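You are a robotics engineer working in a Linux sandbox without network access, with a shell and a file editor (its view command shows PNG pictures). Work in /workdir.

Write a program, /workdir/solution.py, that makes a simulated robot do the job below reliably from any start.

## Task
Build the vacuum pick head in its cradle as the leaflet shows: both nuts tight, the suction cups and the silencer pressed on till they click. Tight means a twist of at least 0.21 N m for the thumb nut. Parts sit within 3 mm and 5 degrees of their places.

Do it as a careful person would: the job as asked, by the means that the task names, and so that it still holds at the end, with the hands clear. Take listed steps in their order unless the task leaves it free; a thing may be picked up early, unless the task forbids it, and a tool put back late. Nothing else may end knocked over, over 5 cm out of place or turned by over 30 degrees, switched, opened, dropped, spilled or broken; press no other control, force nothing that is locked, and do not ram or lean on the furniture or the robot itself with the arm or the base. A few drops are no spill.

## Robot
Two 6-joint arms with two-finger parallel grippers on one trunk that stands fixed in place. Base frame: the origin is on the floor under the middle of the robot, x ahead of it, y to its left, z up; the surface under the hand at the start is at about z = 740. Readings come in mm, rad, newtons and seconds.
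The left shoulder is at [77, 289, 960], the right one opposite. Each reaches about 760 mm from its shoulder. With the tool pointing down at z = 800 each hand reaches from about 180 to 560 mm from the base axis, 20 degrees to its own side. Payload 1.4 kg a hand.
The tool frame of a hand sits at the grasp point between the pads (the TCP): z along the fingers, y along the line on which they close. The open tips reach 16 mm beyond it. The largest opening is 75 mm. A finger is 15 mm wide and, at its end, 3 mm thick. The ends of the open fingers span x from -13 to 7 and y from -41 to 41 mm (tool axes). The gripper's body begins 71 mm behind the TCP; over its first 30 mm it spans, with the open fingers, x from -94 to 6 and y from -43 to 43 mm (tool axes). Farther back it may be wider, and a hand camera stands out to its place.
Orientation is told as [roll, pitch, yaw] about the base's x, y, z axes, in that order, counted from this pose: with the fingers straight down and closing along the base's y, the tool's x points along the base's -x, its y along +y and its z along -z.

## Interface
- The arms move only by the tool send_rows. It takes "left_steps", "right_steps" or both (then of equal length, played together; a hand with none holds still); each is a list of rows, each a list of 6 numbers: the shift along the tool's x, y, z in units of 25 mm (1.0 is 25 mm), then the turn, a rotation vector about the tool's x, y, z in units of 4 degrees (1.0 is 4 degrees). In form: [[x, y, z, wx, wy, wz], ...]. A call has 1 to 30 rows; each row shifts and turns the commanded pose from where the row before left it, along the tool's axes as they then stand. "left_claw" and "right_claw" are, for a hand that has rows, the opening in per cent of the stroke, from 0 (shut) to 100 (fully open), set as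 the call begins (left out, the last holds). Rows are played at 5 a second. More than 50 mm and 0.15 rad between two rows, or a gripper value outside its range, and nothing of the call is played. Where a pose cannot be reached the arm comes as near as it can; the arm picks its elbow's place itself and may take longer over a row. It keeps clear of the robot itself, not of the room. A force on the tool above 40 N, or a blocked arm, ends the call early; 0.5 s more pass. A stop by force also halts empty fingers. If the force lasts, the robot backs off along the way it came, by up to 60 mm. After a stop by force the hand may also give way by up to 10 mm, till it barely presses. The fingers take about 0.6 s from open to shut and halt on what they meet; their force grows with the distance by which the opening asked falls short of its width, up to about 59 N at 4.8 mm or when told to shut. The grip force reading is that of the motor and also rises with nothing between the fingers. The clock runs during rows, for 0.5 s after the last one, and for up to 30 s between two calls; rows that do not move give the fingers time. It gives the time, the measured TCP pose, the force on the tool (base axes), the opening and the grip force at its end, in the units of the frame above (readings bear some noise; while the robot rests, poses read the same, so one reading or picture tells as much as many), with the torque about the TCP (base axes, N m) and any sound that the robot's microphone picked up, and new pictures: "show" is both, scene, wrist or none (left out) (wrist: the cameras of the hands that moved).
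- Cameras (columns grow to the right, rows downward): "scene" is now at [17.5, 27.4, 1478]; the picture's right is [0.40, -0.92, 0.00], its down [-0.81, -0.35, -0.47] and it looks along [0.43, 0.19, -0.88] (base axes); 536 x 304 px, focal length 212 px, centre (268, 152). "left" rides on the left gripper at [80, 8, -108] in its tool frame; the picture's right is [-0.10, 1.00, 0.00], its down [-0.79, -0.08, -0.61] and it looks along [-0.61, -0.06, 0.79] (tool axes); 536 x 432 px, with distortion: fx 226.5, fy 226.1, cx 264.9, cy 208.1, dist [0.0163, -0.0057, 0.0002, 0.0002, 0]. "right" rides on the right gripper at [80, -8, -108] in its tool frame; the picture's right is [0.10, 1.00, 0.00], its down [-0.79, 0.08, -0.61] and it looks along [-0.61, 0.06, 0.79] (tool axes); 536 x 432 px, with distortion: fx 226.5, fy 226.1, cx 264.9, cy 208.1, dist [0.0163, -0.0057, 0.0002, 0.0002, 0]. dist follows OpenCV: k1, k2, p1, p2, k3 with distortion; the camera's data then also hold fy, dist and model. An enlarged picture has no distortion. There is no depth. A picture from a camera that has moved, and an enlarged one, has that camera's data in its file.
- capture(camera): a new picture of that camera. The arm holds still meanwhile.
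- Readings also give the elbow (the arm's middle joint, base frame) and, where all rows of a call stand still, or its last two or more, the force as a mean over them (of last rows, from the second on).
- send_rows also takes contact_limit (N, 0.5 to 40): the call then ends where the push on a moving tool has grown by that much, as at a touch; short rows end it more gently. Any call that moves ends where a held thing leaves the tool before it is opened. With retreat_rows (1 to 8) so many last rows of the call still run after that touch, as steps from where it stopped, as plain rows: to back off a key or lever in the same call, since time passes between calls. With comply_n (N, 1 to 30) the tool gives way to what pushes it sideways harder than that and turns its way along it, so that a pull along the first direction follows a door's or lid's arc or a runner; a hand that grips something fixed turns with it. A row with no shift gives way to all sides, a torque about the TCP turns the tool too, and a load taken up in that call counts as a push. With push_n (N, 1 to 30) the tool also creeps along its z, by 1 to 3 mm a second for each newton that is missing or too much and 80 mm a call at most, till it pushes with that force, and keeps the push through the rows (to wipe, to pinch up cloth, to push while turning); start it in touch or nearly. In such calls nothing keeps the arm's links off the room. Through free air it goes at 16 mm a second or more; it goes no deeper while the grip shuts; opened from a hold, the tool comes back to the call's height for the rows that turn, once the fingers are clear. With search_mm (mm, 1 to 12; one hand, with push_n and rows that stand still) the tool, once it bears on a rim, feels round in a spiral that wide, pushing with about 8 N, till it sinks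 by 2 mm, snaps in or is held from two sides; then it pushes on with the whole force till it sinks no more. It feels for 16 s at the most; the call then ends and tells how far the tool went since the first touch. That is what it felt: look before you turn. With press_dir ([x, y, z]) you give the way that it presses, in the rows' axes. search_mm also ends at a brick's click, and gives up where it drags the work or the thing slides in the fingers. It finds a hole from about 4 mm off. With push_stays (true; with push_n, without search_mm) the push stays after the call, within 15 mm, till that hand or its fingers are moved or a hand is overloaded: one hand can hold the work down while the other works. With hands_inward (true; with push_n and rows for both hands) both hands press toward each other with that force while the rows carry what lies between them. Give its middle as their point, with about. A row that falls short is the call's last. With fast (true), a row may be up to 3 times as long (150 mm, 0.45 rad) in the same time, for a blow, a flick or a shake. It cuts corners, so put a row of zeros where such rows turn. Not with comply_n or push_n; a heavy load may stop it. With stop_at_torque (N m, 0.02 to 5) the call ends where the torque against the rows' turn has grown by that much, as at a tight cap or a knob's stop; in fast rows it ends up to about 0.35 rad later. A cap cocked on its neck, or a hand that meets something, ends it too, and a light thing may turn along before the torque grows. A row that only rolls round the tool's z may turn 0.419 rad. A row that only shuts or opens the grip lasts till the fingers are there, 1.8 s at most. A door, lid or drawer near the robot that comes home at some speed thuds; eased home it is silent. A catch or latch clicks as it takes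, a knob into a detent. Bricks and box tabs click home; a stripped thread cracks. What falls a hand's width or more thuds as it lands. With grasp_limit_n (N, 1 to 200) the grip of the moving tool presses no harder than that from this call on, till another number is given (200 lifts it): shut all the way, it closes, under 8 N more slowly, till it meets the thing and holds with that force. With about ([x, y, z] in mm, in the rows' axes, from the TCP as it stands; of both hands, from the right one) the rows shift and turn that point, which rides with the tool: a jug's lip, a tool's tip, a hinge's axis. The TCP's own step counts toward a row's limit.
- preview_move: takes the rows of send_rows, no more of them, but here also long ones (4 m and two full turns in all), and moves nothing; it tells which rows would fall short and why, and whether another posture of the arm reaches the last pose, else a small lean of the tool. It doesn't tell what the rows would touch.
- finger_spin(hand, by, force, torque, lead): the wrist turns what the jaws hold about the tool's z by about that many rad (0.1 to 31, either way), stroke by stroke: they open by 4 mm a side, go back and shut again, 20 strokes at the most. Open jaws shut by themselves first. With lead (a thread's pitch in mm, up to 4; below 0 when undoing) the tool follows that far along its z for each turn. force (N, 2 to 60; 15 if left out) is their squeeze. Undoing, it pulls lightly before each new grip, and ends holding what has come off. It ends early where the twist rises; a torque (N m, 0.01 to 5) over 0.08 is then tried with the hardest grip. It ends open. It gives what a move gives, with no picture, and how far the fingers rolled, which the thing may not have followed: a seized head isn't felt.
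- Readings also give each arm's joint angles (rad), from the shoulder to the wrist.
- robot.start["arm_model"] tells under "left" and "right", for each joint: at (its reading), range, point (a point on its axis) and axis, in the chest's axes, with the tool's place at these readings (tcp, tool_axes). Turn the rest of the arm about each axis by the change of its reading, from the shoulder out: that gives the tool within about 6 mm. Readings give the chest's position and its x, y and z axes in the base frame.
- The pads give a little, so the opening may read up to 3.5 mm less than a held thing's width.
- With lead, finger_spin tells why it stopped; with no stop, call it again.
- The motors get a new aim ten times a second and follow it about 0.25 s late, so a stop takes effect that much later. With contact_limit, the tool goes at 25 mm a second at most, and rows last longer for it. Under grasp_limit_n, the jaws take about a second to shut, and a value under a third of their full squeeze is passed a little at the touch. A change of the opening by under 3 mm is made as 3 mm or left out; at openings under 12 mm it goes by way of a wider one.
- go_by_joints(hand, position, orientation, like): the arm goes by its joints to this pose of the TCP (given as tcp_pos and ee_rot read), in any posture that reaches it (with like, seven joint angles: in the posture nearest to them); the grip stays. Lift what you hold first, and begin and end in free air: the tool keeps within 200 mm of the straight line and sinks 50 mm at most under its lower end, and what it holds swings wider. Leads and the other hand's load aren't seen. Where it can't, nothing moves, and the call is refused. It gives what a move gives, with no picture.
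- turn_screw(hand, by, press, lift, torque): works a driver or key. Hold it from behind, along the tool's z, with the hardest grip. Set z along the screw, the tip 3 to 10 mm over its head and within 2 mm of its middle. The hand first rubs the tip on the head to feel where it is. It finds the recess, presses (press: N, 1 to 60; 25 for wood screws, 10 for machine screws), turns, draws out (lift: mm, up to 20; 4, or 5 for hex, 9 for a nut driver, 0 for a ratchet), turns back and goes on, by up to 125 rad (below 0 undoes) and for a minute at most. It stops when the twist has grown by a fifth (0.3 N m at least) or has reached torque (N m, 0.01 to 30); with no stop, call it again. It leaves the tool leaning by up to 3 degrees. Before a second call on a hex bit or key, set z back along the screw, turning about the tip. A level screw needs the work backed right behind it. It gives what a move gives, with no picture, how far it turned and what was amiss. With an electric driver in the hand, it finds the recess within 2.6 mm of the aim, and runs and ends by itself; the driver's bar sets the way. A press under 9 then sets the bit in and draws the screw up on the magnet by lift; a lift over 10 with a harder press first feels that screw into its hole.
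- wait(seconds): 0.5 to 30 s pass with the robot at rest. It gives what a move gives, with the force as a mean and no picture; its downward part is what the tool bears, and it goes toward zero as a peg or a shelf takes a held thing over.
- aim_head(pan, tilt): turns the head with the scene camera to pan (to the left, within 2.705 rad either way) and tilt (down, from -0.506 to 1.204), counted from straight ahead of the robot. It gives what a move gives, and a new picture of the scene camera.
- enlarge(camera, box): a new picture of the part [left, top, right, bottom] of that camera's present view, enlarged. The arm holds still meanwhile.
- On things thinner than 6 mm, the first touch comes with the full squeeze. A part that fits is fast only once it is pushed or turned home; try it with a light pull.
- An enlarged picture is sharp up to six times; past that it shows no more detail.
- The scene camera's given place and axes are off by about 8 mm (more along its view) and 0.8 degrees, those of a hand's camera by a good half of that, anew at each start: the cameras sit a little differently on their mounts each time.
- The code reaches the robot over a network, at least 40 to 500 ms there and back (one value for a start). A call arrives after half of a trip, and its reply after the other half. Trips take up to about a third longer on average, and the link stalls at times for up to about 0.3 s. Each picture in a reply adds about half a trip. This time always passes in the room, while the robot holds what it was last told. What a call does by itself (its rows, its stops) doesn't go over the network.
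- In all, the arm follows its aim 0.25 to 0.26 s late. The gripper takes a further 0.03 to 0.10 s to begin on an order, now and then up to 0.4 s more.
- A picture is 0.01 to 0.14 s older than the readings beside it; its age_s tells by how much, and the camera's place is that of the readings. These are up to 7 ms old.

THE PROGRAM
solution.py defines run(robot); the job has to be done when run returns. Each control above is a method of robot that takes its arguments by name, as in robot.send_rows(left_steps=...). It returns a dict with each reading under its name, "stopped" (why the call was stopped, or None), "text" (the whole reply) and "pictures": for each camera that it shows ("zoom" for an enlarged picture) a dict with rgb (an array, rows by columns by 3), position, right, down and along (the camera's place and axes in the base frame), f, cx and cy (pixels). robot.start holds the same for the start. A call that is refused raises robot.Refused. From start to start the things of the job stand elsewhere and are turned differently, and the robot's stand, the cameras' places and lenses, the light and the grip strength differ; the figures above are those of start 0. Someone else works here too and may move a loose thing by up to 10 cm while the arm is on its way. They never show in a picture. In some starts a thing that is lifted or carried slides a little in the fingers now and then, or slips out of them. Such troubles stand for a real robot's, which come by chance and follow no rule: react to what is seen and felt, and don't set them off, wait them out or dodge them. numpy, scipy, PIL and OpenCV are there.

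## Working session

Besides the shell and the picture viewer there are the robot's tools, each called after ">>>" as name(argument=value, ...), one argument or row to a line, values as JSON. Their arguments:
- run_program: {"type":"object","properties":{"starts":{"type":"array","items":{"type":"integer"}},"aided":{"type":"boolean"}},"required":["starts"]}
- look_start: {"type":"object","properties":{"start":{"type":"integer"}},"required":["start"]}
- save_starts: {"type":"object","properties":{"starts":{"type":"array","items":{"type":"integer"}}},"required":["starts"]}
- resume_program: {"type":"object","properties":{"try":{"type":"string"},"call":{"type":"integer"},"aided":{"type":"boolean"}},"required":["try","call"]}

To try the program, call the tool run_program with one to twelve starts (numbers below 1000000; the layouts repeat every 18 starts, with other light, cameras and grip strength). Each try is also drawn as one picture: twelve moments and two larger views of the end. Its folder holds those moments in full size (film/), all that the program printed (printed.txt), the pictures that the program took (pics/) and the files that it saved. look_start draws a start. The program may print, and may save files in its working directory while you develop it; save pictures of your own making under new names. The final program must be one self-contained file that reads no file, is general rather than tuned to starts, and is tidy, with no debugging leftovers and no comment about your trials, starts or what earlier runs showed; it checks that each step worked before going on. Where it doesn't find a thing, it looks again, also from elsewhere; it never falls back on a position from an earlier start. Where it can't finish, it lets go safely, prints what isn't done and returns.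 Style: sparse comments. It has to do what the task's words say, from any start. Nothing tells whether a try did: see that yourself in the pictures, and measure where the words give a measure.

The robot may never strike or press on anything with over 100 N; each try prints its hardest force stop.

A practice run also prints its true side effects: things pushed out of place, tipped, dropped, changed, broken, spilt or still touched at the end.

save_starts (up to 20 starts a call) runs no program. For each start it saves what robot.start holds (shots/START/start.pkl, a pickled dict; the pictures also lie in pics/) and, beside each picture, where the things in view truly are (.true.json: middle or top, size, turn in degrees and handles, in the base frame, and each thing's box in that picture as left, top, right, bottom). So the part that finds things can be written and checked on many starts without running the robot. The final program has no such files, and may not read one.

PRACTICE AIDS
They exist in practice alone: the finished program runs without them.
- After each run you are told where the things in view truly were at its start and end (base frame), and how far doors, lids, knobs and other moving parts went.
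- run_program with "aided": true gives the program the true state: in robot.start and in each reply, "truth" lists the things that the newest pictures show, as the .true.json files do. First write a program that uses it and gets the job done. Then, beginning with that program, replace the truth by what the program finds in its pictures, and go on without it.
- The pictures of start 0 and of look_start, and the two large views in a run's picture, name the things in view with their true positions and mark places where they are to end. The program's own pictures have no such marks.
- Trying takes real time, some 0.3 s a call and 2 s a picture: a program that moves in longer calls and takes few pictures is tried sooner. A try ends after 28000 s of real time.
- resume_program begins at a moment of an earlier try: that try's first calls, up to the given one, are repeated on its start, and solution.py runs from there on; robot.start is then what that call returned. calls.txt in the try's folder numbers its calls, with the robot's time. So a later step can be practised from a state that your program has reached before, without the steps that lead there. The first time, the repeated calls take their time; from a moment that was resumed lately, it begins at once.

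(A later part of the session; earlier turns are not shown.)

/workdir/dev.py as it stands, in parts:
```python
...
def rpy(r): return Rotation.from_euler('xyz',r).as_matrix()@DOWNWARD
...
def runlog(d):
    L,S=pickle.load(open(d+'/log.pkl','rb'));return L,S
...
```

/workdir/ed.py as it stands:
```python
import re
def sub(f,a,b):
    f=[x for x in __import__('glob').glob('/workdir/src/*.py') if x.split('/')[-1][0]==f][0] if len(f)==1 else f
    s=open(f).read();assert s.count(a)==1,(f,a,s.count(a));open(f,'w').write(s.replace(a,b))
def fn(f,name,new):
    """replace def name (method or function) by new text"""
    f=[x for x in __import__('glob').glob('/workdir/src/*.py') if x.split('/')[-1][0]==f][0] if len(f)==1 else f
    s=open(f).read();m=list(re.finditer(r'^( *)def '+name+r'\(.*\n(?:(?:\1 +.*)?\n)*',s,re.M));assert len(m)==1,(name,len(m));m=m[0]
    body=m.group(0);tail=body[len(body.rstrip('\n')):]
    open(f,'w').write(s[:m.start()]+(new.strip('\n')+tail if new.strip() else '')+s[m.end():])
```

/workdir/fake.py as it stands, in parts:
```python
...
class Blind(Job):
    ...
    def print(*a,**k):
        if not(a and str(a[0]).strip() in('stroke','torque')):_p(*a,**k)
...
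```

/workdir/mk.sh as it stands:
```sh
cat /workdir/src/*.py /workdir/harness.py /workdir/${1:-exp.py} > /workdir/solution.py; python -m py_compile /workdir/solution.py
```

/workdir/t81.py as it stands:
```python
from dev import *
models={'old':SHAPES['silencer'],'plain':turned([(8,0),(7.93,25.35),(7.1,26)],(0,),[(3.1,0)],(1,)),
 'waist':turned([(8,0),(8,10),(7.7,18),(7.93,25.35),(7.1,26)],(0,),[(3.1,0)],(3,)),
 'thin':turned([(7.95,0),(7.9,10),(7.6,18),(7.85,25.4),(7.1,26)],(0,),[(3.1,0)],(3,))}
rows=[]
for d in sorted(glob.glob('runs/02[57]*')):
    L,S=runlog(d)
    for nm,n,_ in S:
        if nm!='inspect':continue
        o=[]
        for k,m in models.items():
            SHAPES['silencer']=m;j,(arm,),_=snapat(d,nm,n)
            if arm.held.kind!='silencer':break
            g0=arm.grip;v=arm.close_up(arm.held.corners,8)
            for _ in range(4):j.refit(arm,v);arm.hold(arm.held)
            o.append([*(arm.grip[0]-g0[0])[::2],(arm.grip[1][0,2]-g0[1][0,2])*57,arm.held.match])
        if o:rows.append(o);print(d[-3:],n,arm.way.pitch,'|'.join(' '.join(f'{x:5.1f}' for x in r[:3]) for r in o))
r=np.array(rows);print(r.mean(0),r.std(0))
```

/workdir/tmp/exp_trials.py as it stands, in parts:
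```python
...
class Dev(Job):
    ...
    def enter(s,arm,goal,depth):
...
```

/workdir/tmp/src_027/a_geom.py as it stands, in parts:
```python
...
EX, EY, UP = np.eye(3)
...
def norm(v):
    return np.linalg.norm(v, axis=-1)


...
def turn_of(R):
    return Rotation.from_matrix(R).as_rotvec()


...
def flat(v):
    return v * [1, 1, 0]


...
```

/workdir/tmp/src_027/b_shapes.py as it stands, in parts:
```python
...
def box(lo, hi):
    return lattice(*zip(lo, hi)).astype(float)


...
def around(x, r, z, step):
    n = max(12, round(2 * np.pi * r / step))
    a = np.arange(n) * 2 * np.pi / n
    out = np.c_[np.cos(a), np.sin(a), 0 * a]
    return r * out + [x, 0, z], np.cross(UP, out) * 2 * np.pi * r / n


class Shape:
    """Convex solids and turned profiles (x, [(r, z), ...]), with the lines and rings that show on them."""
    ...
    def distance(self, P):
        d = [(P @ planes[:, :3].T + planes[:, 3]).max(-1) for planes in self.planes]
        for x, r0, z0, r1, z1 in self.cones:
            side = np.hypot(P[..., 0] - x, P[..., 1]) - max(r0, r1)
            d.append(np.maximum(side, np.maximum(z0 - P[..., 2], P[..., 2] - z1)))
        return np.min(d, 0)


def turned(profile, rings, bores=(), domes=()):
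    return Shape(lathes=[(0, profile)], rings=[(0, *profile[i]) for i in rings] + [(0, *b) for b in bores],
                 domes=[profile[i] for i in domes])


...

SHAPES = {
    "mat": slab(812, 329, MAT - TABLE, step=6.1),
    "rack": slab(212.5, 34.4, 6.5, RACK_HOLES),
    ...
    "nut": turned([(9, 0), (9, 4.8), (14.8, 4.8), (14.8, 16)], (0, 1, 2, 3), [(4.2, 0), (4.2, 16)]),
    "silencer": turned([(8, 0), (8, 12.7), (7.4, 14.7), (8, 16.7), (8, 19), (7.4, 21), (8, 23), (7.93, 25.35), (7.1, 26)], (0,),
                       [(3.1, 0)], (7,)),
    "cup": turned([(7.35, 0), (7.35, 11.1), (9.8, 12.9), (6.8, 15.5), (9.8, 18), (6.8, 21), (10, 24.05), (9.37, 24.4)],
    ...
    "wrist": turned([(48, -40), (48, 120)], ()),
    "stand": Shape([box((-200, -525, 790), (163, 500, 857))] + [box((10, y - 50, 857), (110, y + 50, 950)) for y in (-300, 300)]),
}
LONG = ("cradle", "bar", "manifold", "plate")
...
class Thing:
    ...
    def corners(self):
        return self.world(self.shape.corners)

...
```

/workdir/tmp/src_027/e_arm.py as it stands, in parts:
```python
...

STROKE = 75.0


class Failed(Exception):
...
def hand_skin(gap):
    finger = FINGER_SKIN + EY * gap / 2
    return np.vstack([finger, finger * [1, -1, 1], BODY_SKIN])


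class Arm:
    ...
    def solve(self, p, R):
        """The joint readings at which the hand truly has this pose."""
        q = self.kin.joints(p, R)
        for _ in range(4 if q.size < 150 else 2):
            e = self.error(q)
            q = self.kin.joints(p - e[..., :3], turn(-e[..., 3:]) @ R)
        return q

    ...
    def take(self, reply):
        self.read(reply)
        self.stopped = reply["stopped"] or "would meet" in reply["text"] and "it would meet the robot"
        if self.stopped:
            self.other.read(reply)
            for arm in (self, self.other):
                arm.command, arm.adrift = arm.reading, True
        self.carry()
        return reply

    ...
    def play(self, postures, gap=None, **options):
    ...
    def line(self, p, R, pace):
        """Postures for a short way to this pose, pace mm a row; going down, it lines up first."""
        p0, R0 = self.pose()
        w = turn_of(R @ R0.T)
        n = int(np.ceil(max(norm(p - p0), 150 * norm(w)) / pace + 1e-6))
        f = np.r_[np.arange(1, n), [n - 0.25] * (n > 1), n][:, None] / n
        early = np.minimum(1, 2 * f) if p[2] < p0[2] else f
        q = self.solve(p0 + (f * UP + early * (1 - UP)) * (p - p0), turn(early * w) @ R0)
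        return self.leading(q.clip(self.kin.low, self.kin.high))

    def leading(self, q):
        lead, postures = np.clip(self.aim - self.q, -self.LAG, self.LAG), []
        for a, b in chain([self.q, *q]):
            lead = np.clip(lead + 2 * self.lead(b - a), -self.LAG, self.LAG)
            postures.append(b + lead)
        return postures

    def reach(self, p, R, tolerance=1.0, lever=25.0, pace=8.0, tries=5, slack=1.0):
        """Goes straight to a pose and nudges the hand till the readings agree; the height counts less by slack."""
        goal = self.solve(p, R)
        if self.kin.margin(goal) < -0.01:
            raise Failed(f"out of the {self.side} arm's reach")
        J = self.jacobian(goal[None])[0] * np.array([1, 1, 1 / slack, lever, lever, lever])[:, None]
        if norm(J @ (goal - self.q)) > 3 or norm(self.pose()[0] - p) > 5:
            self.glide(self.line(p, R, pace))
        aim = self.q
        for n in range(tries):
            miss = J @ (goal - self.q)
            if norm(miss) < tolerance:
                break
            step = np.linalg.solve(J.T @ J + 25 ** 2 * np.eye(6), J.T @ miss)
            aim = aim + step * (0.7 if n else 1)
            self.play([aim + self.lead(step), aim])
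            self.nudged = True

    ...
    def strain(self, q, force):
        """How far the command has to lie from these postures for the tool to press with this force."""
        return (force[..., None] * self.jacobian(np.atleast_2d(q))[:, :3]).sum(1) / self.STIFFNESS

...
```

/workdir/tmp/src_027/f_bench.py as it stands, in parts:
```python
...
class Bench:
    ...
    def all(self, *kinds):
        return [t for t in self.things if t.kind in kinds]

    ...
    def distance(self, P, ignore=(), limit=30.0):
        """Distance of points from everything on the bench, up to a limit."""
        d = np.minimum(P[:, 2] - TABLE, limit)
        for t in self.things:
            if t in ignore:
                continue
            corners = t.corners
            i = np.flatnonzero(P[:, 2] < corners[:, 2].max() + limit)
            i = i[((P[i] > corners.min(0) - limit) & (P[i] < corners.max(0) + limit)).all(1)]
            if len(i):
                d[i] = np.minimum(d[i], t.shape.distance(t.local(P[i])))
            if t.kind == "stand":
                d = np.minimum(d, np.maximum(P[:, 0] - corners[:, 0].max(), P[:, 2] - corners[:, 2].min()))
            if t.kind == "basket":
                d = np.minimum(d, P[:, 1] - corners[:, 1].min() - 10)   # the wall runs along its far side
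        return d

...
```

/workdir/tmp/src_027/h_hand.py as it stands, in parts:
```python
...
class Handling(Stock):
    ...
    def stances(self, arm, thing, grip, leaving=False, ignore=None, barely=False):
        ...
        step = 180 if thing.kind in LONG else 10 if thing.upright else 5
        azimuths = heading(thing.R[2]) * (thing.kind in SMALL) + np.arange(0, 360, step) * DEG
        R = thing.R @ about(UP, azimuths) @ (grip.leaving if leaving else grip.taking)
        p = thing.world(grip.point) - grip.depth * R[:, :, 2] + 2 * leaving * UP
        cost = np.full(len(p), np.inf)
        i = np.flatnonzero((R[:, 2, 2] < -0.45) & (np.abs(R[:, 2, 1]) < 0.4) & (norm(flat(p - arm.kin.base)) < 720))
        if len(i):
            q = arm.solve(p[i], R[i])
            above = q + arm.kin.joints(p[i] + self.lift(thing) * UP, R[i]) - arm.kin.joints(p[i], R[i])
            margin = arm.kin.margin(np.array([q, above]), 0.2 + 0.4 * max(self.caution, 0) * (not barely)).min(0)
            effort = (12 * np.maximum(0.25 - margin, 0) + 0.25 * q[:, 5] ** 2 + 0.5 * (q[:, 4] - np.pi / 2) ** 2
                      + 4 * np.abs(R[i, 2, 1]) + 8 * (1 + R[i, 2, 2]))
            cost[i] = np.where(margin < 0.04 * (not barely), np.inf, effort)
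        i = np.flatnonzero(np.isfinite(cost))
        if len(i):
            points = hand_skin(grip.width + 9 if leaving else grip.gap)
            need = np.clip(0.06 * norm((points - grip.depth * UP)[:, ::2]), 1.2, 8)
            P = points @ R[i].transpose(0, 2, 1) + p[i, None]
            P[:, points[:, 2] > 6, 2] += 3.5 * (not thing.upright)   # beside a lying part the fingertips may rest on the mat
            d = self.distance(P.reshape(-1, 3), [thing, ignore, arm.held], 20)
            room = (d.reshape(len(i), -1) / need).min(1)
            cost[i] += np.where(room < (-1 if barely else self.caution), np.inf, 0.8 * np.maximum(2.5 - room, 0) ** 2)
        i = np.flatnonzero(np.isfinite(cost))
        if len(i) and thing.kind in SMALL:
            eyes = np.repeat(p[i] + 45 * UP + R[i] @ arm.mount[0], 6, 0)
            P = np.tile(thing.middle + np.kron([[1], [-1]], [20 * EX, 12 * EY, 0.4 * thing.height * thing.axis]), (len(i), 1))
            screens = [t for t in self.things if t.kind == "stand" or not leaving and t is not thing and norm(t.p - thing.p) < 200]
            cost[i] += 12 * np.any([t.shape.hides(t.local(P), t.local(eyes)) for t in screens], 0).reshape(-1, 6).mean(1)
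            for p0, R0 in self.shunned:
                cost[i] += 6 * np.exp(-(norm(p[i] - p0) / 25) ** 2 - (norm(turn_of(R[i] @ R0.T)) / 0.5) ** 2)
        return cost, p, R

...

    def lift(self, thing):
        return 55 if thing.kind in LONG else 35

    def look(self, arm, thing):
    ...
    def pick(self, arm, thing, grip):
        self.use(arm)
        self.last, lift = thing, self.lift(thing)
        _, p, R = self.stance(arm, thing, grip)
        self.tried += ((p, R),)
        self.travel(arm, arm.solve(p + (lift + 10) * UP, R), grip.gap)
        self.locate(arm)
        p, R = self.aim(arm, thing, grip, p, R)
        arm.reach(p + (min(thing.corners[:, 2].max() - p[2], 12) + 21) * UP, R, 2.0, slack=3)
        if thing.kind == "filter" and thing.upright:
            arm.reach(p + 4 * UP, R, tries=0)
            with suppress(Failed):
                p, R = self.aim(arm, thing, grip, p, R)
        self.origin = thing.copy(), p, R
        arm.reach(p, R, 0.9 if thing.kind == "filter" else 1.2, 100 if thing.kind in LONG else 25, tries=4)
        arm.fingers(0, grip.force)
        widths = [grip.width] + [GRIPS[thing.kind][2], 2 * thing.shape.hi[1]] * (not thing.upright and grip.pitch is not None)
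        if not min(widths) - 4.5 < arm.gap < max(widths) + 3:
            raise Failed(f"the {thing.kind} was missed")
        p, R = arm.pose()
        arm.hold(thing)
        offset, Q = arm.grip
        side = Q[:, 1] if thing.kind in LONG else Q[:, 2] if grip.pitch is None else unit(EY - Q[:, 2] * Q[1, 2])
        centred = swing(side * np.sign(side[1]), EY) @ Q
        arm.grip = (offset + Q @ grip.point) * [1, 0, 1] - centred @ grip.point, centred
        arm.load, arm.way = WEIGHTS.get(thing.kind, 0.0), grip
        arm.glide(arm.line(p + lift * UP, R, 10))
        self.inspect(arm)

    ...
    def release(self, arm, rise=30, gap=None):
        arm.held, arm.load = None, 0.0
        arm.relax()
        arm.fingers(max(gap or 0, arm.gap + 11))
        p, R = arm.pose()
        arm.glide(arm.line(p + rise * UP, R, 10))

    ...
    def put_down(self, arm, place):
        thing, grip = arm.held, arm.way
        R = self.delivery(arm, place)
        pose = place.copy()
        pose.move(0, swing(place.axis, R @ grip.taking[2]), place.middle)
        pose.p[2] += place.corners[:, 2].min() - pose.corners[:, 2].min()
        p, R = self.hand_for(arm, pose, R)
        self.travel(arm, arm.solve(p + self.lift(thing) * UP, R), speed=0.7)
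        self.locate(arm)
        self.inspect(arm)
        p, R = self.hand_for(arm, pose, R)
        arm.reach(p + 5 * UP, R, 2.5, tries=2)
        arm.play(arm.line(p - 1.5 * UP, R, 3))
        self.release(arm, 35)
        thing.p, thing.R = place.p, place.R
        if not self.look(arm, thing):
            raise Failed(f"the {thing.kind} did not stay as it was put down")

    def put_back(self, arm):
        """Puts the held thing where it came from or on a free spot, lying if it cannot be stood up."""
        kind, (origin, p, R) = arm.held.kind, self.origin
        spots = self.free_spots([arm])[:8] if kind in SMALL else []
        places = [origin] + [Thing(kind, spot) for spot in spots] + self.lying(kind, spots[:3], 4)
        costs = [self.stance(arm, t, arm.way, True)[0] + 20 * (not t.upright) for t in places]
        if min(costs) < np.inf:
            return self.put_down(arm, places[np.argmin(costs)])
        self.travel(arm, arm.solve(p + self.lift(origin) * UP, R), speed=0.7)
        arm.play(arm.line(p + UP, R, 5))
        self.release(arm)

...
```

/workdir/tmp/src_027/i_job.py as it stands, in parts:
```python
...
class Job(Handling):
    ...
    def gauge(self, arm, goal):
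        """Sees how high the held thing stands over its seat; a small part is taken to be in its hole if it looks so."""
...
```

```bash
cd /workdir && cat src/i_job.py; cat t76.py
```

```text
# ---------------------------------------------------------------- the assembly

# part, places along the cradle, height when seated, height at which it first meets the work, the part that guides it
STEPS = (("bar", [0], 16, 22, "cradle"), ("manifold", [0], 38, 88, "bar"), ("filter", PORTS, 40.5, 62, "manifold"),
         ("stem", PORTS, 50.5, 62, "manifold"), ("cartridge", [0], 40.5, 62, "manifold"), ("plate", [0], 62, 88, "bar"),
         ("nut", STUDS, 70, 88, "bar"), ("silencer", [0], 79, 87.5, "cartridge"), ("cup", PORTS, 91, 99.5, "stem"))
RISES = {"stem": 12, "cartridge": 20, "nut": 18}   # how far above its seat a part may have stopped
ZERO = np.zeros(3)
TIGHT = 0.36   # N m beyond the twist that is read while the nut runs free


class Job(Handling):
    work_seen = None

    def guide(self, goal):
        kind = next(step[4] for step in STEPS if step[0] == goal.kind)
        return min((t for t in self.work_seen if t.kind == kind), key=lambda t: norm(flat(t.p - goal.p)))

    def play_of_work(self, goal, play):
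        """How the parts of the work may be off, against the tip of the one that guides the next part."""
        guide = self.guide(goal)
        freedoms = [on_plane(t, play + 0.3 * (t.kind == "cradle"), play / 150) for t in self.work_seen if t is not guide]
        if guide.kind in SMALL:
            freedoms.append(Freedom([guide], guide.world(guide.height * UP), [FIXED] * 3 + [play / 40] * 2 + [FIXED]))
        return freedoms

    def register(self, goal):
        """Sees from above just how the work lies, before a long part hides it; the map and the goal follow."""
        parts, guide = self.work_seen, self.guide(goal)
        before, blockers = guide.copy(), [t for t in self.blockers() if t not in self.built]
        view = self.from_above(np.vstack([t.corners for t in parts]), 12)
        layers = [Freedom(parts[k:], guide.p, [play, play, FIXED, FIXED, FIXED, play / 120])
                  for k, play in zip(range(len(parts)), (4, 0.8, 0.4))]
        snap(view, parts, blockers, layers[0], [6, 6, 0, 0, 0, 0.03], 0.9)
        if refine([view], parts, blockers, layers, 1.5, 5) < 0.5:
            raise Failed("the work was not seen")
        for thing in self.built + [goal]:
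            thing.move(guide.p - before.p, guide.R @ before.R.T, before.p)

    def sight(self, arm, goal, first=False, rigid=False):
        """Sees the held thing together with the work, and so where the one stands to the other."""
        thing, parts, hand = arm.held, self.work_seen + [arm.held], hand_parts(*arm.pose(), arm.gap)
        blockers = hand + self.all("stand")
        if thing.kind in LONG:
            views = [arm.close_up(hand[2].world(lattice([-140, 85], [-45, 45], [10, 50])), 5)]
            self.refit(arm, views[0])
            if thing.kind == "plate":
                views.append(arm.close_up(hand[2].world([[0, 0, 12], [80, 0, 12]]), 6))
            free = Freedom(views + [thing] + hand, hand[2].p, [4, 4, 3, 0.006, 0.01, 0.01], goal.R)
            refine(views, parts, blockers, [free, self.slip(arm, thing)], 3.0, 4)
            views.append(self.from_above(np.vstack([t.corners for t in parts]), 4))
            snap(views[-1], [thing], blockers, free, [12 if first else 4, 0, 8 if first else 4, 0, 0.03, 0], 0.8)
            play = [Freedom(views[-1:], goal.p, [0.3, 0.3, FIXED, FIXED, FIXED, 0.002])]
        else:
            views = [arm.close_up(np.vstack([thing.corners, goal.p]), 16)]
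            if not rigid:
                self.refit(arm, views[0])
            free = Freedom(views + [thing] + hand, hand[2].p, [1.5, 1.5, 1.0, 0.003, 0.003, 0.005], goal.R)
            snap(views[0], self.work_seen, blockers + [thing], free, [5, 5, 0, 0, 0, 0], 1.0)
            play = self.play_of_work(goal, 0.5 if first else 0.12)
        seen = refine(views, parts, blockers, [free, self.slip(arm, thing, 0.02 if rigid else 1.0)] + play, 3.0 if rigid else 2.0, 6)
        arm.grip = hand[2].local(thing.p), hand[2].R.T @ thing.R
        if seen > 0.5:
            arm.learn(hand[2], free.doubt)
        arm.carry()
        return seen

    def check(self, arm, thing, goal):
        """Sees at which height above its seat a part sits on the work; None if it is not there."""
        view = self.locate(arm) if thing.kind in LONG else arm.close_up(np.vstack([thing.corners, goal.p]), 18)
        hand = hand_parts(*arm.pose(), arm.gap)
        free = [Freedom([view] + hand, hand[2].p, [1.5, 1.5, 1.0, 0.003, 0.003, 0.005])] + self.play_of_work(goal, 0.12)
        snap(view, self.work_seen, hand + [thing], free[0], [5, 5, 0, 0, 0, 0], 1.0)
        refine([view], self.work_seen, hand + [thing], free, 2.0, 4)
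        tilt, blockers = 0.015 if thing.kind == "stem" else 0.005, self.work_seen + hand
        twins = [Thing(thing.kind, goal.p + z * UP, goal.R) for z in range(0, RISES.get(thing.kind, 0) + 1, 2)]
        seats = [Freedom([twin], twin.p, [0.3, 0.3, 3, tilt, tilt, 0.003]) for twin in twins]
        k = np.argmax([refine([view], [twin], blockers, [seat], 1.5, 4) + fit_of(view, twin, blockers)
                       - 0.03 * abs(goal.local(twin.p)[2]) * (twin.kind != "nut") for twin, seat in zip(twins, seats)])
        if refine([view], self.work_seen + [twins[k]], hand, free + [seats[k]], 1.0, 3) > 0.5:
            arm.learn(hand[2], free[0].doubt)
        off = goal.local(twins[k].p)
        thing.p, thing.R, thing.match = goal.p + max(off[2], 0) * UP, goal.R, twins[k].match
        return off[2] if thing.match > 0.5 and norm(flat(off)) < 3 else None

    def bring(self, arm, goal, height):
        self.work_seen = [t.copy() for t in self.built if t.kind != "filter"]
        if goal.kind in LONG:
            self.register(goal)
        p, R = self.hand_for(arm, goal, self.delivery(arm, goal))
        self.travel(arm, arm.solve(p + height * UP, R), speed=0.7)
        self.locate(arm)
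        if self.sight(arm, goal, True) < 0.45:
            raise Failed("the work was not seen")

    def ends(self, thing, goal):
        """How far the ends of a thing are from their places, in the goal's axes."""
        ends = np.array([[-118, 0, 0], [118, 0, 0]]) * (thing.kind in LONG)
        return goal.local(thing.world(ends)) - ends * np.sign(thing.R[:, 0] @ goal.R[:, 0])

    def miss(self, thing, goal):
        return norm(flat(self.ends(thing, goal))).max()

    def hover(self, arm, goal, shift, lean=ZERO, tolerance=1.0):
        """Holds the thing off its goal by a shift and a lean (degrees) in the goal's axes."""
        target = goal.copy()
        target.move(goal.R @ shift, turn(goal.R @ lean * DEG), goal.p)
        for _ in range(3):
            arm.reach(*self.hand_for(arm, target), tolerance, 100 if goal.kind in LONG else 25, 4, 3, slack=4)
            self.sight(arm, goal)
            if self.miss(arm.held, target) < 1.5 * tolerance:
                break

    def work(self, arm, goal, steps):
        """Leads the held thing through steps in touch: a shift, a turn (degrees) and a force each, in the goal's axes."""
        p, R = self.hand_for(arm, goal)
        shift, spin, force = np.array(steps, float).transpose(1, 0, 2) @ goal.R.T
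        Q = turn(spin * DEG)
        q = arm.solve(goal.p + shift + Q @ (p - goal.p), Q @ R)
        arm.play(arm.leading(q) + arm.strain(q, force))
        return goal.local(arm.held.p)[2]

    def back_off(self, arm, height):
        arm.relax()
        p, R = arm.pose()
        arm.play(arm.line(p + height * UP, R, 4))

    def lay_bar(self, arm, goal):
        """Dips one corner of the bar into its pocket, slides it against the walls and lays the bar flat."""
        for x, y in ((1, 1), (-1, -1), (1, -1), (-1, 1)):
            lean = np.array([-6 * y, 0.6 * x, 0])
            self.hover(arm, goal, np.array([-3 * x, -4.5 * y, 12]), lean, 1.4)
            self.work(arm, goal, [([-3 * x, -4.5 * y, z], lean, -push * UP) for z, push in ((8, 0), (5, 0), (3, 0), (3, 1))]
                      + [([x, -4.5 * y, 3], lean, [x * f, 0, -1.5]) for f in (0.5, 1.5, 2.5)]
                      + [([x, -0.5 * y, 3], lean, [x * (3 - f), y * f, -1.5]) for f in (0.5, 1.3, 2)]
                      + [([0, y, 1], 0.4 * lean, [x / 2, 1.5 * y, -3]), (ZERO, ZERO, [0, y / 2, -4]), (ZERO, ZERO, -4 * UP)])
            self.sight(arm, goal)
            if goal.local(arm.held.p)[2] < 1.5 and self.miss(arm.held, goal) < 2.5:
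                return
            self.back_off(arm, 10)
        raise Failed("the bar would not go into its pockets")

    def twist_in(self, bias, depth, long):
        """Steps that press a part on the rim and twist it to and fro."""
        twists = [2.2, 0, -2.2, 0, 3, 0, -3, 0, 1, 0] if long else [5, 0, -5, 0, 3, 0]
        return [(bias + [1.5 * np.sin(k * 0.7) * long, 0, depth - 4], a * UP, -min(0.5 + 0.5 * k, 2.5) * UP)
                for k, a in enumerate(twists)]

    def straight_in(self, arm, goal, bias, depth):
        self.hover(arm, goal, bias + (depth + (6 if goal.kind in LONG else 4)) * UP)
        return [(bias + (depth + z) * UP, ZERO, ZERO) for z in (1.5, -1, -3.5)]

    def rolled_in(self, arm, goal, bias, depth):
        """Rolled about its long axis, the plate takes the loose stems by their barbs and leads them into its holes."""
        p, R = self.hand_for(arm, goal)
        Q = about(goal.R[:, 0], np.array([20, -20]) * DEG)
        p, R = goal.p + depth * UP + Q @ (p - goal.p), Q @ R
        room = np.minimum(60 * arm.kin.margin(arm.solve(p, R)), self.clearance(BODY_SKIN, p, R, [arm.held]))
        side = 1 if room[0] > room[1] else -1
        self.hover(arm, goal, bias + (depth + 19) * UP, 20 * side * EX, 1.3)
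        way = (0, 14, 20), (0, 11, 20), (0.5, 8.5, 20), (1.5, 6.5, 20), (2, 4.5, 20), (2, 2.5, 20), (2, 0.5, 20), \
              (2, -1, 18), (1.7, -2, 15), (1.3, -2, 12), (1, -2, 9), (0.6, -2, 6), (0.3, -2, 3), (0, -3, 0)
        return [(bias + [0, -side * y, depth + z], side * roll * EX, ZERO) for y, z, roll in way]

    def enter(self, arm, goal, depth):
        """Sets the held thing on the rim and twists it in; lifts it and lines it up anew where it stays out."""
        long, bias, sunk = goal.kind in LONG, ZERO, depth - min(3, depth / 2)
        for n in range(8):
            steps = (self.rolled_in if goal.kind == "plate" and n % 2 else self.straight_in)(arm, goal, bias, depth)
            left = self.work(arm, goal, steps + self.twist_in(bias, depth, long))
            if self.clicked(arm) or left < sunk - 2 and goal.kind in ("stem", "cartridge", "nut"):
                return
            unloaded = arm.samples, arm.weights
            self.sight(arm, goal, rigid=goal.kind == "filter")
            if goal.kind == "plate" and sunk <= self.ends(arm.held, goal)[:, 2].max() < depth + 1.5:
                self.work(arm, goal, self.twist_in(bias, depth - 5, long))
                self.sight(arm, goal)
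            off, height = goal.local(arm.held.p), self.ends(arm.held, goal)[:, 2].max()
            if height < sunk and norm(flat(off)) < 3 or goal.kind == "filter" and height < depth - 1.2 and norm(flat(off)) < 1.3:
                return
            arm.samples, arm.weights = unloaded
            # on the rim its height is known, and with it the error along the line of sight
            line = (arm.anchored(arm.lens, *arm.pose()).p - arm.held.p) @ goal.R
            error = line / line[2] * np.clip(off[2] - depth, -2, 2) * (not long)
            bias = flat(np.clip(0.7 * error + 0.5 * (bias - off), -2, 2))
            self.back_off(arm, 7 if long else 5)
        raise Failed(f"the {goal.kind} would not go in")

    def gauge(self, arm, goal):
        """Sees how high the held thing stands over its seat; a small part is taken to be in its hole if it looks so."""
        twin = Thing(goal.kind, goal.p + max(goal.local(arm.held.p)[2], 5) * UP, goal.R)
        height = self.check(arm, twin, goal) if goal.kind in SMALL else None
        if height is None:
            self.sight(arm, goal)
        else:
            arm.held.p = flat(arm.held.p) + (goal.p[2] + height) * UP
            arm.hold(arm.held)
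        return goal.local(arm.held.p)[2]

    def feed(self, arm, goal):
        """Feeds the held thing down to its seat, and rocks it where it jams."""
        stalls, enough = 0, {"stem": 3.0, "cartridge": 4.2}.get(goal.kind, 2.2)
        for _ in range(14):
            before = left = goal.local(arm.held.p)[2]
            if before > 1:
                rock = [(before * UP, way * (1 + stalls), ZERO) for way in (EY, EX, -EY, -EX, EY / 2)] * (stalls > 0)
                heights = np.linspace(before, max(-2, before - 16), 5)
                push = [(heights[-1] * UP, ZERO, -(3 + stalls) * UP)] * int(heights[-1] < 0)
                left = self.work(arm, goal, rock + [(z * UP, ZERO, ZERO) for z in heights] + push)
            if (left < enough or before - left < 10) and self.gauge(arm, goal) < enough:
                return
            stalls = min(stalls + 1, 3) if before - left < 10 else 0
        raise Failed(f"the {goal.kind} jammed")

    def clicked(self, arm):
        return "snap" in arm.heard or "click" in arm.heard

    def press(self, arm, goal, depth):
        for _ in range(3):
            self.enter(arm, goal, depth)
            for forces in ((4, 6, 8), (12, 15, 18), (20, 22), (25, 28)):
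                z = goal.local(arm.held.p)[2]
                if not -4 < z < depth - 4 and forces[0] > 10:
                    break
                self.work(arm, goal, [(z * UP, ZERO, -f * UP) for f in forces])
                if self.clicked(arm):
                    return
            self.back_off(arm, depth + 4)
        raise Failed(f"the {goal.kind} did not click")

    def sweep(self, arm, nut, goal):
        """Poses of the hand, clockwise, for the longest stroke that it can make on a nut."""
        best = [], []
        for pitch in (0, 10, 20, -10, 30):
            cost, p, R = self.stances(arm, goal, Grip("nut", pitch), False, nut)
            p = p + 1.5 * R[:, :, 0] - UP
            good = np.isfinite(cost) & (arm.kin.margin(arm.solve(p, R)) > 0.11)
            for first in range(36):
                run = (first - np.arange(22)) % 36
                run = run[np.cumprod(good[run]) > 0]
                if len(run) > len(best[0]):
                    best = p[run], R[run]
            if len(best[0]) > 11:
                break
        if len(best[0]) < 4:
            raise Failed("there is no room to turn the nut")
        i = np.unique(np.r_[0, 1:len(best[0]) - 1:2, len(best[0]) - 2, len(best[0]) - 1])
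        return best[0][i], best[1][i]

    def tighten(self, arm, nut, goal):
        """Runs the nut down in strokes with a light grip till it seats, then turns it to its torque."""
        p, R = self.sweep(arm, nut, goal)
        for k in (-1, len(p) // 2, 0):
            self.travel(arm, arm.solve(p[k] + 30 * UP, R[k]), 46)
            self.locate(arm)
            self.check(arm, nut, goal)
        running, tight = [0.1], TIGHT
        for stroke in range(int(130 / (0.33 * len(p))) + 5):
            arm.reach(p[0], R[0], 2.0, tries=2)
            height = self.check(arm, nut, goal)
            if height is None:
                raise Failed("the nut is not on its stud")
            arm.fingers(0, 15)
            arm.play(arm.leading(arm.solve(p[1:], R[1:])), fast=True, stop_at_torque=0.17)
            at, turned_ = arm.pose()
            k = (R * turned_).sum((1, 2)).argmax()
            seated = arm.stopped or arm.twist > np.median(running) + 0.12 or norm(flat(at - p[k])) > 6
            running += [max(arm.twist, 0.06)] * (not arm.stopped)
            print('   stroke', stroke, short(height), arm.twist, arm.gap, k, short(at - p[k]), short(arm.force), now(), extra_text()[:90])
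            arm.fingers(46)
            arch = 5 * np.sin(np.linspace(0, 3, k + 1))[:, None] * UP
            arm.glide(arm.leading(arm.solve(p[k::-1] + arch, R[k::-1])), fast=True)
            if seated and height < 3.5:
                if self.torque(arm, p, R, np.median(running) + tight):
                    return
                tight = max(tight - 0.015, 0.8 * TIGHT)   # weak fingers slip on the knurl
        raise Failed("the nut did not get tight")

    def torque(self, arm, p, R, twist):
        arm.reach(p[0], R[0], 1.5, tries=3)
        arm.fingers(0)
        start, way = arm.q, np.diff(arm.solve(p[:2], R[:2]), axis=0)[0] / (10 * DEG)
        angle = 0.0
        while angle < 0.5:
            angle += np.clip((twist + 0.1 - arm.twist) / 6, 0.02, 0.06)
            arm.play([start + angle * way] * 2)
            print('   torque', round(angle, 3), round((arm.q - start) @ way / (way @ way), 3), arm.twist, arm.gap, short(arm.force), extra_text()[:90])
            if arm.twist > twist:
                break
        tight = arm.twist > twist
        arm.relax()
        arm.fingers(46)
        return tight

    def drop_filter(self, arm, goal, depth):
        """The fingers cannot follow a filter into its hole: it is let go as deep as they allow."""
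        rim = Thing("filter", goal.p + (depth - 3) * UP, goal.R)
        self.bring(arm, rim, 18)
        room = min(arm.held.local(f.corners)[:, 2].min() for f in hand_parts(*arm.pose(), arm.gap))
        if room < 2:
            raise Failed("the filter is held too deep")
        rim.p = goal.p + (depth - room) * UP
        self.enter(arm, rim, room)

    def filter_is_in(self, arm, goal):
        """Looks into the hole, from higher up if need be, and tamps a filter that has stuck in its mouth."""
        rim, raised = goal.p + 21.5 * UP, False
        for n in range(3):
            view = arm.close_up(rim, 22)
            spread = norm(view.at_height(view.pixels()[coloured(view, "filter")], rim[2]) - rim)
            inside, outside = (near.sum() / view.scale(rim) ** 2 for near in (spread < 10, np.abs(spread - 16) < 6))
            p, R = arm.pose()
            if inside < 15 and not raised:
                arm.glide(arm.paced([self.raised(arm, arm.q, p[2] + 70, 0)]))
                self.locate(arm)
                raised = True
            elif inside > 135 and n < 2:
                arm.fingers(0)
                p = rim - 16 * R[:, 2]
                arm.reach(p + 16 * UP, R, 1.2, tries=3)
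                arm.play(arm.line(p, R, 2))
                self.release(arm, 30, 28)
            else:
                break
        return inside > 4 and outside < 25

    def seated(self, arm, thing, goal):
        thing.p, thing.R = goal.p + 0.3 * RISES.get(thing.kind, 0) * UP, goal.R
        if thing.kind == "filter":
            return self.filter_is_in(arm, goal)
        height = self.check(arm, thing, goal)
        return height is not None and -5 < height < {"cartridge": 5, "nut": 17}.get(thing.kind, 3.5)

    def mount(self, goal, depth):
        """Fetches one part and puts it in its place."""
        kind = goal.kind
        self.left.heard = self.right.heard = ""
        arm = self.fetch(Thing(kind, goal.p + (depth - 3) * (kind == "filter") * UP, goal.R))
        if kind == "filter":
            self.drop_filter(arm, goal, depth)
        else:
            self.bring(arm, goal, depth + {"plate": 28, "stem": 14, "cartridge": 14}.get(kind, 22))
        if kind == "bar":
            self.lay_bar(arm, goal)
        elif kind in ("cup", "silencer"):
            self.press(arm, goal, depth)
        elif kind == "nut":
            self.enter(arm, goal, depth)
        elif kind != "filter":
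            if kind == "plate":
                self.hover(arm, goal, (depth + 17) * UP, tolerance=1.3)
            self.enter(arm, goal, depth)
            self.feed(arm, goal)
        self.release(arm, 20 if kind == "nut" else 30)
        return arm

    def finish(self, arm, thing, goal):
        if thing.kind == "nut":
            thing.p, thing.R = goal.p + 8 * UP, goal.R
            self.tighten(arm, thing, goal)
            self.release(arm)
        elif not self.seated(arm, thing, goal):
            raise Failed(f"the {thing.kind} does not sit in its place")
        thing.p, thing.R = goal.p, goal.R
        self.built.append(thing)
        self.last = None

    def stayed(self, arm, thing, goal):
        """Whether a part that left the fingers over its goal is there, and needs no new grip."""
        if self.work_seen is None or norm(flat(arm.pose()[0] - goal.p)) > 45:
            return False
        self.locate(arm)
        return self.seated(arm, thing, goal) and (thing.kind not in ("cup", "silencer") or self.clicked(arm))

    def recover(self, goal):
        """Frees the hands after a mishap and finds the part anew; returns the arm that sees it at its goal, if one does."""
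        lost = self.last
        for arm in self.arms:
            if arm.held is not None and arm.gap > 3 and not self.clicked(arm):
                self.back_off(arm, 60 if arm.held.kind in LONG else 35)
                self.put_back(arm)
                lost = None
            elif arm.pose()[0][2] < 900:
                self.release(arm, np.clip(885 - arm.pose()[0][2], 8, 45), lost and Grip(lost.kind, 0).gap)
                if lost in self.things and self.stayed(arm, lost, goal):
                    return arm
            arm.held, arm.load = None, 0.0
        if lost in self.things:
            self.things.remove(lost)
            self.search(lost.kind, lost.p)
        else:
            self.review()

    def let_go(self):
        for arm in self.arms:
            try:
                if arm.held is not None or arm.pose()[0][2] < 870:
                    self.release(arm)
                self.park(arm)
            except Failed as trouble:
                print(trouble)

    def attempt(self, kind, place, depth):
        cradle, self.work_seen, self.tried = self.built[0], None, ()

        def goal():
            return Thing(kind, cradle.world(place), cradle.R)

        for n in range(8):
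            self.shunned = self.tried
            try:
                arm = (n and self.recover(goal())) or self.mount(goal(), depth)
                return self.finish(arm, self.last, goal())
            except Failed as trouble:
                print(trouble)
        self.recover(goal())
        raise Failed(f"the {kind} could not be fitted")

    def build(self):
        todo = [(kind, [x, 0, z], rim - z) for kind, places, z, rim, _ in STEPS for x in places]
        try:
            self.survey()
            while todo:
                self.attempt(*todo[0])
                todo.pop(0)
        except Failed as trouble:
            print(f"Stopped, as {trouble}. Not done: {', '.join(step[0] for step in todo)}.")
        self.let_go()


def run(robot):
    Job(robot).build()
from dev import *
d='runs/027_start105';L,S=runlog(d)
n=[s[1] for s in S if s[0]=='fetch' and s[1]>620][0]
j,a,k=snapat(d,'fetch',n);th=j.spare('nut')[0];arm=j.right;T=list(j.things)
for pitch in (-10,-20,-30,-34):
    g=Grip('nut',pitch);R=g.taking;p=th.world(g.point)-g.depth*R[:,2];pts=hand_skin(g.gap);P=pts@R.T+p
    for t in T:
        j.things=[t];dd=j.distance(P[pts[:,2]<5],[th]);k=dd.argmin()
        if dd[k]<8:print(pitch,short(t),dd[k].round(),pts[pts[:,2]<5][k].round(),P[pts[:,2]<5][k].round())
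j.things=T
ims=[]
for nm,n,_ in S:
    if nm=='locate' and n>600:
        jj,(a,),_=snapat(d,nm,n)
        if a.side=='right' and a.pose()[0][1]<-150 and len(ims)<6:
            v=jj.locate(a);v.rgb=(255*(v.rgb/255.)**.5).astype(np.uint8);ims.append(label(draw(v,jj.all('stand'),k=1),f'{n} {v.score:.2f}'))
grid(ims,3)
```

```bash
cd /workdir && cat > e30.py <<'EOF'
from ed import *
sub('b','''    "stand": Shape([box((-200, -525, 790), (163, 500, 857))] + [box((10, y - 50, 857), (110, y + 50, 950)) for y in (-300, 300)]),
''','''    "stand": stand_shape(),
''')
sub('b','''SHAPES = {
''','''def stand_shape():
    """The robot's mounting plate with the feet of its arms."""
    foot = np.vstack([around(60, r, z, 25)[0] for r, z in ((34, 857), (46, 1000))])
    return Shape([box((-200, -525, 790), (163, 500, 857)), foot + 300 * EY, foot - 300 * EY])


SHAPES = {
''')
sub('b','''turned([(8, 0), (8, 12.7), (7.4, 14.7), (8, 16.7), (8, 19), (7.4, 21), (8, 23), (7.93, 25.35), (7.1, 26)], (0,),
                       [(3.1, 0)], (7,)),''','''turned([(8, 0), (7.93, 25.35), (7.1, 26)], (0,), [(3.1, 0)], (1,)),''')
sub('f','''                d = np.minimum(d, np.maximum(P[:, 0] - corners[:, 0].max(), P[:, 2] - corners[:, 2].min()))
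''','''                below = corners[:, 2].min() - P[:, 2]   # the hand can only come under the plate on a slant
                d = np.minimum(d, np.maximum(P[:, 0] - corners[:, 0].max() + 0.5 * below, -below))
''')
sub('e','''        early = np.minimum(1, 2 * f) if p[2] < p0[2] else f
''','''        early = np.minimum(1, 2 * f) if p[2] < p0[2] and norm(flat(p - p0)) < 8 else f
''')
sub('e','''        for n in range(tries):
            miss = J @ (goal - self.q)
            if norm(miss) < tolerance:''','''        for n in range(2 * tries):
            miss = J @ (goal - self.q)
            if norm(miss) < tolerance * np.clip(0.65 + 0.35 * n, 1, 2.2):''')
sub('h','''    def lift(self, thing):
        return 55 if thing.kind in LONG else 35
''','''    def upward(self, p):
        """The way up from a point, for each mm of height; near the robot's stand it leans away."""
        return UP + EX * np.clip((self.all("stand")[0].corners[:, 0].max() + 45 - p[0]) / 50, 0, 0.6)

    def lift(self, thing, more=0):
        return (more + (55 if thing.kind in LONG else 35)) * self.upward(thing.middle)
''')
sub('h','p[i] + self.lift(thing) * UP, R[i])','p[i] + self.lift(thing), R[i])')
sub('h','''        self.last, lift = thing, self.lift(thing)
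''','''        self.last = thing
''')
sub('h','arm.solve(p + (lift + 10) * UP, R), grip.gap)','arm.solve(p + self.lift(thing, 10), R), grip.gap)')
sub('h','- p[2], 12) + 21) * UP, R, 2.0','- p[2], 12) + 21) * self.upward(thing.middle), R, 2.0')
sub('h','arm.line(p + lift * UP, R, 10))\n        self.inspect','arm.line(p + self.lift(thing), R, 10))\n        self.inspect')
sub('h','arm.solve(p + self.lift(thing) * UP, R), speed','arm.solve(p + self.lift(place), R), speed')
sub('h','p + self.lift(origin) * UP, R','p + self.lift(origin), R')
sub('h','arm.line(p + rise * UP, R, 10)','arm.line(p + rise * self.upward(p), R, 10)')
sub('h','eyes = np.repeat(p[i] + 45 * UP + R[i]','eyes = np.repeat(p[i] + self.lift(thing, 10) + R[i]')
sub('h','''            for p0, R0 in self.shunned:
                cost[i] += 6 * np.exp(-(norm(p[i] - p0) / 25) ** 2 - (norm(turn_of(R[i] @ R0.T)) / 0.5) ** 2)
''','''            mishaps = sum(np.exp(-(norm(p[i] - p0) / 25) ** 2 - (norm(turn_of(R[i] @ R0.T)) / 0.5) ** 2) for p0, R0 in self.shunned)
            cost[i] += np.where((mishaps > 1.5) & (self.caution > 0) & (not barely), np.inf, 6 * mishaps)
''')
sub('i','''        arm.play(arm.leading(q) + arm.strain(q, force))
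''','''        arm.play(arm.leading(q) + arm.strain(q, force))
        if arm.stopped == MEETS:
            raise Failed(f"the {arm.side} arm was stopped: {MEETS}")
''')
sub('e','''and "it would meet the robot"''','''and MEETS''')
sub('e','''STROKE = 75.0
''','''STROKE = 75.0
MEETS = "it would meet the robot"
''')
sub('i','''        for _ in range(3):
            self.enter(arm, goal, depth)''','''        for _ in range(2):
            self.enter(arm, goal, depth)''')
sub('i','''            if (left < enough or before - left < 10) and self.gauge(arm, goal) < enough:''','''            if (left < enough or before - left < 10) and self.gauge(arm, goal) < enough + stalls:''')
EOF
python e30.py && sh mk.sh && grep -l "would meet" runs/027_*/printed.txt; grep -h "would meet" runs/027_*/printed.txt | cut -c1-200 | sort | uniq -c | sort -rn | head; cat dev.py | head -80
```

```text
runs/027_start104/printed.txt
runs/027_start97/printed.txt
     10 the left arm was stopped: it would meet the robot
      1  657-658 recover (nut[419.6,59.5,816.0]) -> !the left arm was stopped: it would meet the robot  
      1  655-656 fetch  -> !the left arm was stopped: it would meet the robot  
      1  626-627 fetch  -> !the left arm was stopped: it would meet the robot  
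      1  597-598 fetch  -> !the left arm was stopped: it would meet the robot  
      1  568-569 fetch  -> !the left arm was stopped: it would meet the robot  
      1  539-540 fetch  -> !the left arm was stopped: it would meet the robot  
      1  510-511 fetch  -> !the left arm was stopped: it would meet the robot  
      1  487-487 fetch  -> !the left arm was stopped: it would meet the robot  
      1  468-468 tighten (L nut[208.2,249.2,824.0] nut[208.2,249.2,816.0]) -> !the left arm was stopped: it would meet the robot  
import glob,json,pickle,sys,time,os
from PIL import Image
for _f in sorted(glob.glob('/workdir/src/[a-z]_*.py')): exec(compile(open(_f).read(),_f,'exec'))
np.set_printoptions(suppress=True,linewidth=200,precision=3)
def picture(f):
    f=f[:-4] if f.endswith('.png') else f
    d=json.load(open(f+'.json'));d['rgb']=np.array(Image.open(f+'.png').convert('RGB'));return d
def load(f): return View(picture(f))
def rpy(r): return Rotation.from_euler('xyz',r).as_matrix()@DOWNWARD
def draw(view,things,blockers=(),k=1,spacing=4,col=(255,0,255)):
    im=cv2.resize(view.rgb,None,fx=k,fy=k,interpolation=cv2.INTER_CUBIC if k>=1 else cv2.INTER_AREA)
    if things:
      for u,v in view.project(outline(view,things,blockers,spacing/k)[0]): cv2.circle(im,(int(((u+.5)*k-.5)*16),int(((v+.5)*k-.5)*16)),7,col,-1,cv2.LINE_AA,4)
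    return im
def grid(ims,cols,out='tmp/a.png'):
    h=max(i.shape[0] for i in ims);w=max(i.shape[1] for i in ims);W=np.zeros((h*((len(ims)+cols-1)//cols),w*cols,3),np.uint8)
    for k,i in enumerate(ims):W[k//cols*h:k//cols*h+i.shape[0],k%cols*w:k%cols*w+i.shape[1]]=i
    Image.fromarray(W).save(out)
def label(im,s):
    im=np.ascontiguousarray(im);cv2.putText(im,str(s),(4,16),0,0.55,(255,0,0),2);return im
def truth(s):
    th={}
    for c in ['scene','left','right']:
        for t in json.load(open(f'shots/{s%18}/pics/000_{c}.true.json'))['things']: th[(t['name'],tuple(t['centre']))]=t
    return list(th.values())
NAMES={'build cradle':'cradle','carrier bar':'bar','vacuum manifold':'manifold','clamp plate':'plate','bronze filter':'filter','cup stem':'stem','venturi cartridge':'cartridge','suction cup':'cup','thumb nut':'nut','silencer':'silencer'}
def rundir(s): return sorted(glob.glob(f'runs/*_start{s}'))[-1]
def fitshape(kind,make,x,cases,iters=4,reach=0.8,free=None,prior=0.5,quiet=False):
    """cases: (views,things,blockers,freedom_maker). Joint fit of shape parameters with poses eliminated."""
    x=np.array(x,float);free=list(range(len(x))) if free is None else free
    for it in range(iters):
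        S=make(x);Sd=[make(x+1e-4*np.eye(len(x))[k]) for k in free];SHAPES[kind]=S;n=len(free);A=np.eye(n)*prior;b=np.zeros(n);ms=[]
        for views,things,blockers,fr in cases:
            for t in things:t.shape=SHAPES[t.kind]
            F=fr() if callable(fr) else fr
            ms.append(refine(views,things,blockers,F,reach,2));Js=[];es=[]
            for v in views:
                for t in things:
                    eye=t.local(v.p);P0,T=t.shape.edges(eye);P=t.world(P0);i=unhidden(v,P,list(things)+list(blockers));i=i[norm(T[i])>0]
                    if not len(i):continue
                    P=P[i];T=T[i]@t.R.T;uv,nn=normals(v,P,unit(T));sc=np.median(v.scale(P));L=max(2,reach*sc);s,g=nearest_edges(v,uv,nn,L)
                    G=np.stack([((v.project(P+0.01*e)-uv)*nn).sum(1)*100 for e in np.eye(3)],1);J=np.zeros((len(P),n))
                    if t.kind==kind:
                        for k,Sk in enumerate(Sd):
                            Q=Sk.edges(eye)[0]
                            if len(Q)==len(P0):J[:,k]=(((Q-P0)[i]@t.R.T)*G).sum(1)*1e4
                    J=np.hstack([J]+[((t in f.members)-(v in f.members))*np.c_[G,np.cross(P-f.centre,G)]@f.basis for f in F])
                    w=np.sqrt(g/(g+4)*(g>1.5)*np.minimum(1,norm(T)*sc/3))/(1+(s/(0.5*L))**2)/np.hypot(.6,.25*sc);Js.append(J*w[:,None]);es.append(s*w)
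            if not Js:continue
            J=np.vstack(Js);e=np.concatenate(es);H=J.T@J;h=J.T@e;h[n:]-=np.concatenate([f.used for f in F]);K=H[:n,n:]@np.linalg.inv(H[n:,n:]+np.eye(len(h)-n))
            A+=H[:n,:n]-K@H[n:,:n];b+=h[:n]-K@h[n:]
        x[free]+=np.linalg.solve(A,b)
    SHAPES[kind]=make(x)
    for c in cases:
        for t in c[1]:t.shape=SHAPES[t.kind]
    if not quiet:print(kind,x.round(2).tolist(),'sd',np.sqrt(np.diag(np.linalg.inv(A))).round(2),'match',np.round([np.min(ms),np.mean(ms)],2))
    return x
def mosaic_of(d):
    d=d+'/pics/';sc=sorted(glob.glob(d+'*_scene.png'))
    sc=[f for f in sc if all(os.path.exists(d+f"{int(f.split('/')[-1][:3])+k:03d}_zoom.png") for k in range(1,10))][0]
    n=int(sc.split('/')[-1][:3]);w=load(sc)
    return w,stitch(w,[load(d+f'{n+k:03d}_zoom') for k in range(1,10)],(170,-560),(900,760))
exec(open('/workdir/harness.py').read());np.set_printoptions(precision=3)
def runlog(d):
    L,S=pickle.load(open(d+'/log.pkl','rb'));return L,S
class Replay:
    class Refused(Exception):pass
    def __init__(s,d,L,n):s.d=d;s.L=L;s.n=n;s.views=[]
    def __getattr__(s,name):
        def call(**k):
            nm,_,r=s.L[s.n];assert nm==name,(s.n,nm,name);r=dict(r)
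            r['pictures']={c:dict(p,rgb=np.array(Image.open(picfile(s.d,s.L,s.n)).convert('RGB'))) for c,p in r['pictures'].items()};s.n+=1;return r
        return call
def picfile(d,L,n):
    F=[f for f in sorted(glob.glob(d+'/pics/*.png'),key=lambda f:int(f.split('/')[-1].split('_')[0])) if '/000_' not in f]
    return F[sum(len(l[2]['pictures']) for l in L[1:n] if isinstance(l[2],dict))]
def snapat(d,name,n,LS={}):
    if d not in LS:LS[d]=runlog(d)
    L,S=LS[d];r=Replay(d,L,n)
    return loads([s for s in S if s[0]==name and s[1]==n][-1][2],r)
```

```bash
cd /workdir && export OMP_NUM_THREADS=1 && python - <<'EOF'
from ed import *
sub('b','((34, 857), (46, 1000))','((34, 857), (50, 1060))')
EOF
cat > t80.py <<'EOF'
from dev import *
for d in ('runs/027_start97','runs/027_start104'):
    L,S=runlog(d)
    st=Thing('stand',[0,0,0])
    for n,(nm,k,r) in enumerate(L):
        if isinstance(r,dict) and 'would meet' in r.get('text',''):
            side='left' if 'left_steps' in k else 'right'
            p=np.array(r[side+'_tcp_pos']);R=rpy(r[side+'_ee_rot']);pts=hand_skin(r[side+'_finger_gap']);P=pts@R.T+p
            dd=st.shape.distance(P);i=dd.argmin()
            cam=p+R@[94,0,-114]
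            print(d[-3:],n,side,p,'d',dd[i].round(),pts[i].round(),P[i].round(),'cam',cam.round(),st.shape.distance(cam[None]).round())
EOF
python t80.py; cat t76.py | head -11 > t81.py; python t81.py
```

```text
-10 stand[5.4,-10.5,-0.0] -12.0 [ 116.  -26. -118.] [  78. -288.  901.]
-20 stand[5.4,-10.5,-0.0] 5.0 [  7.  29. -21.] [ 174. -233.  786.]
-20 cup[274.6,-292.2,746.0] 6.0 [-94. -42. -47.] [ 278. -304.  776.]
-30 mat[357.7,-109.9,740.0] 7.0 [-15. -27.   4.] [ 186. -289.  753.]
-30 basket[482.8,-453.4,740.0] 4.0 [-105.  -60. -105.] [ 319. -322.  802.]
-30 cup[274.6,-292.2,746.0] -1.0 [-87. -35. -50.] [ 276. -297.  763.]
-34 mat[357.7,-109.9,740.0] 3.0 [-94. -55. -47.] [ 280. -317.  749.]
-34 basket[482.8,-453.4,740.0] 4.0 [-105.  -60. -105.] [ 322. -322.  791.]
-34 cup[274.6,-292.2,746.0] -5.0 [-88. -28. -45.] [ 274. -290.  751.]Traceback (most recent call last):
  File "/workdir/t80.py", line 5, in <module>
    for n,(nm,k,r) in enumerate(L):
          ^^^^^^^^
TypeError: cannot unpack non-iterable NoneType object
```

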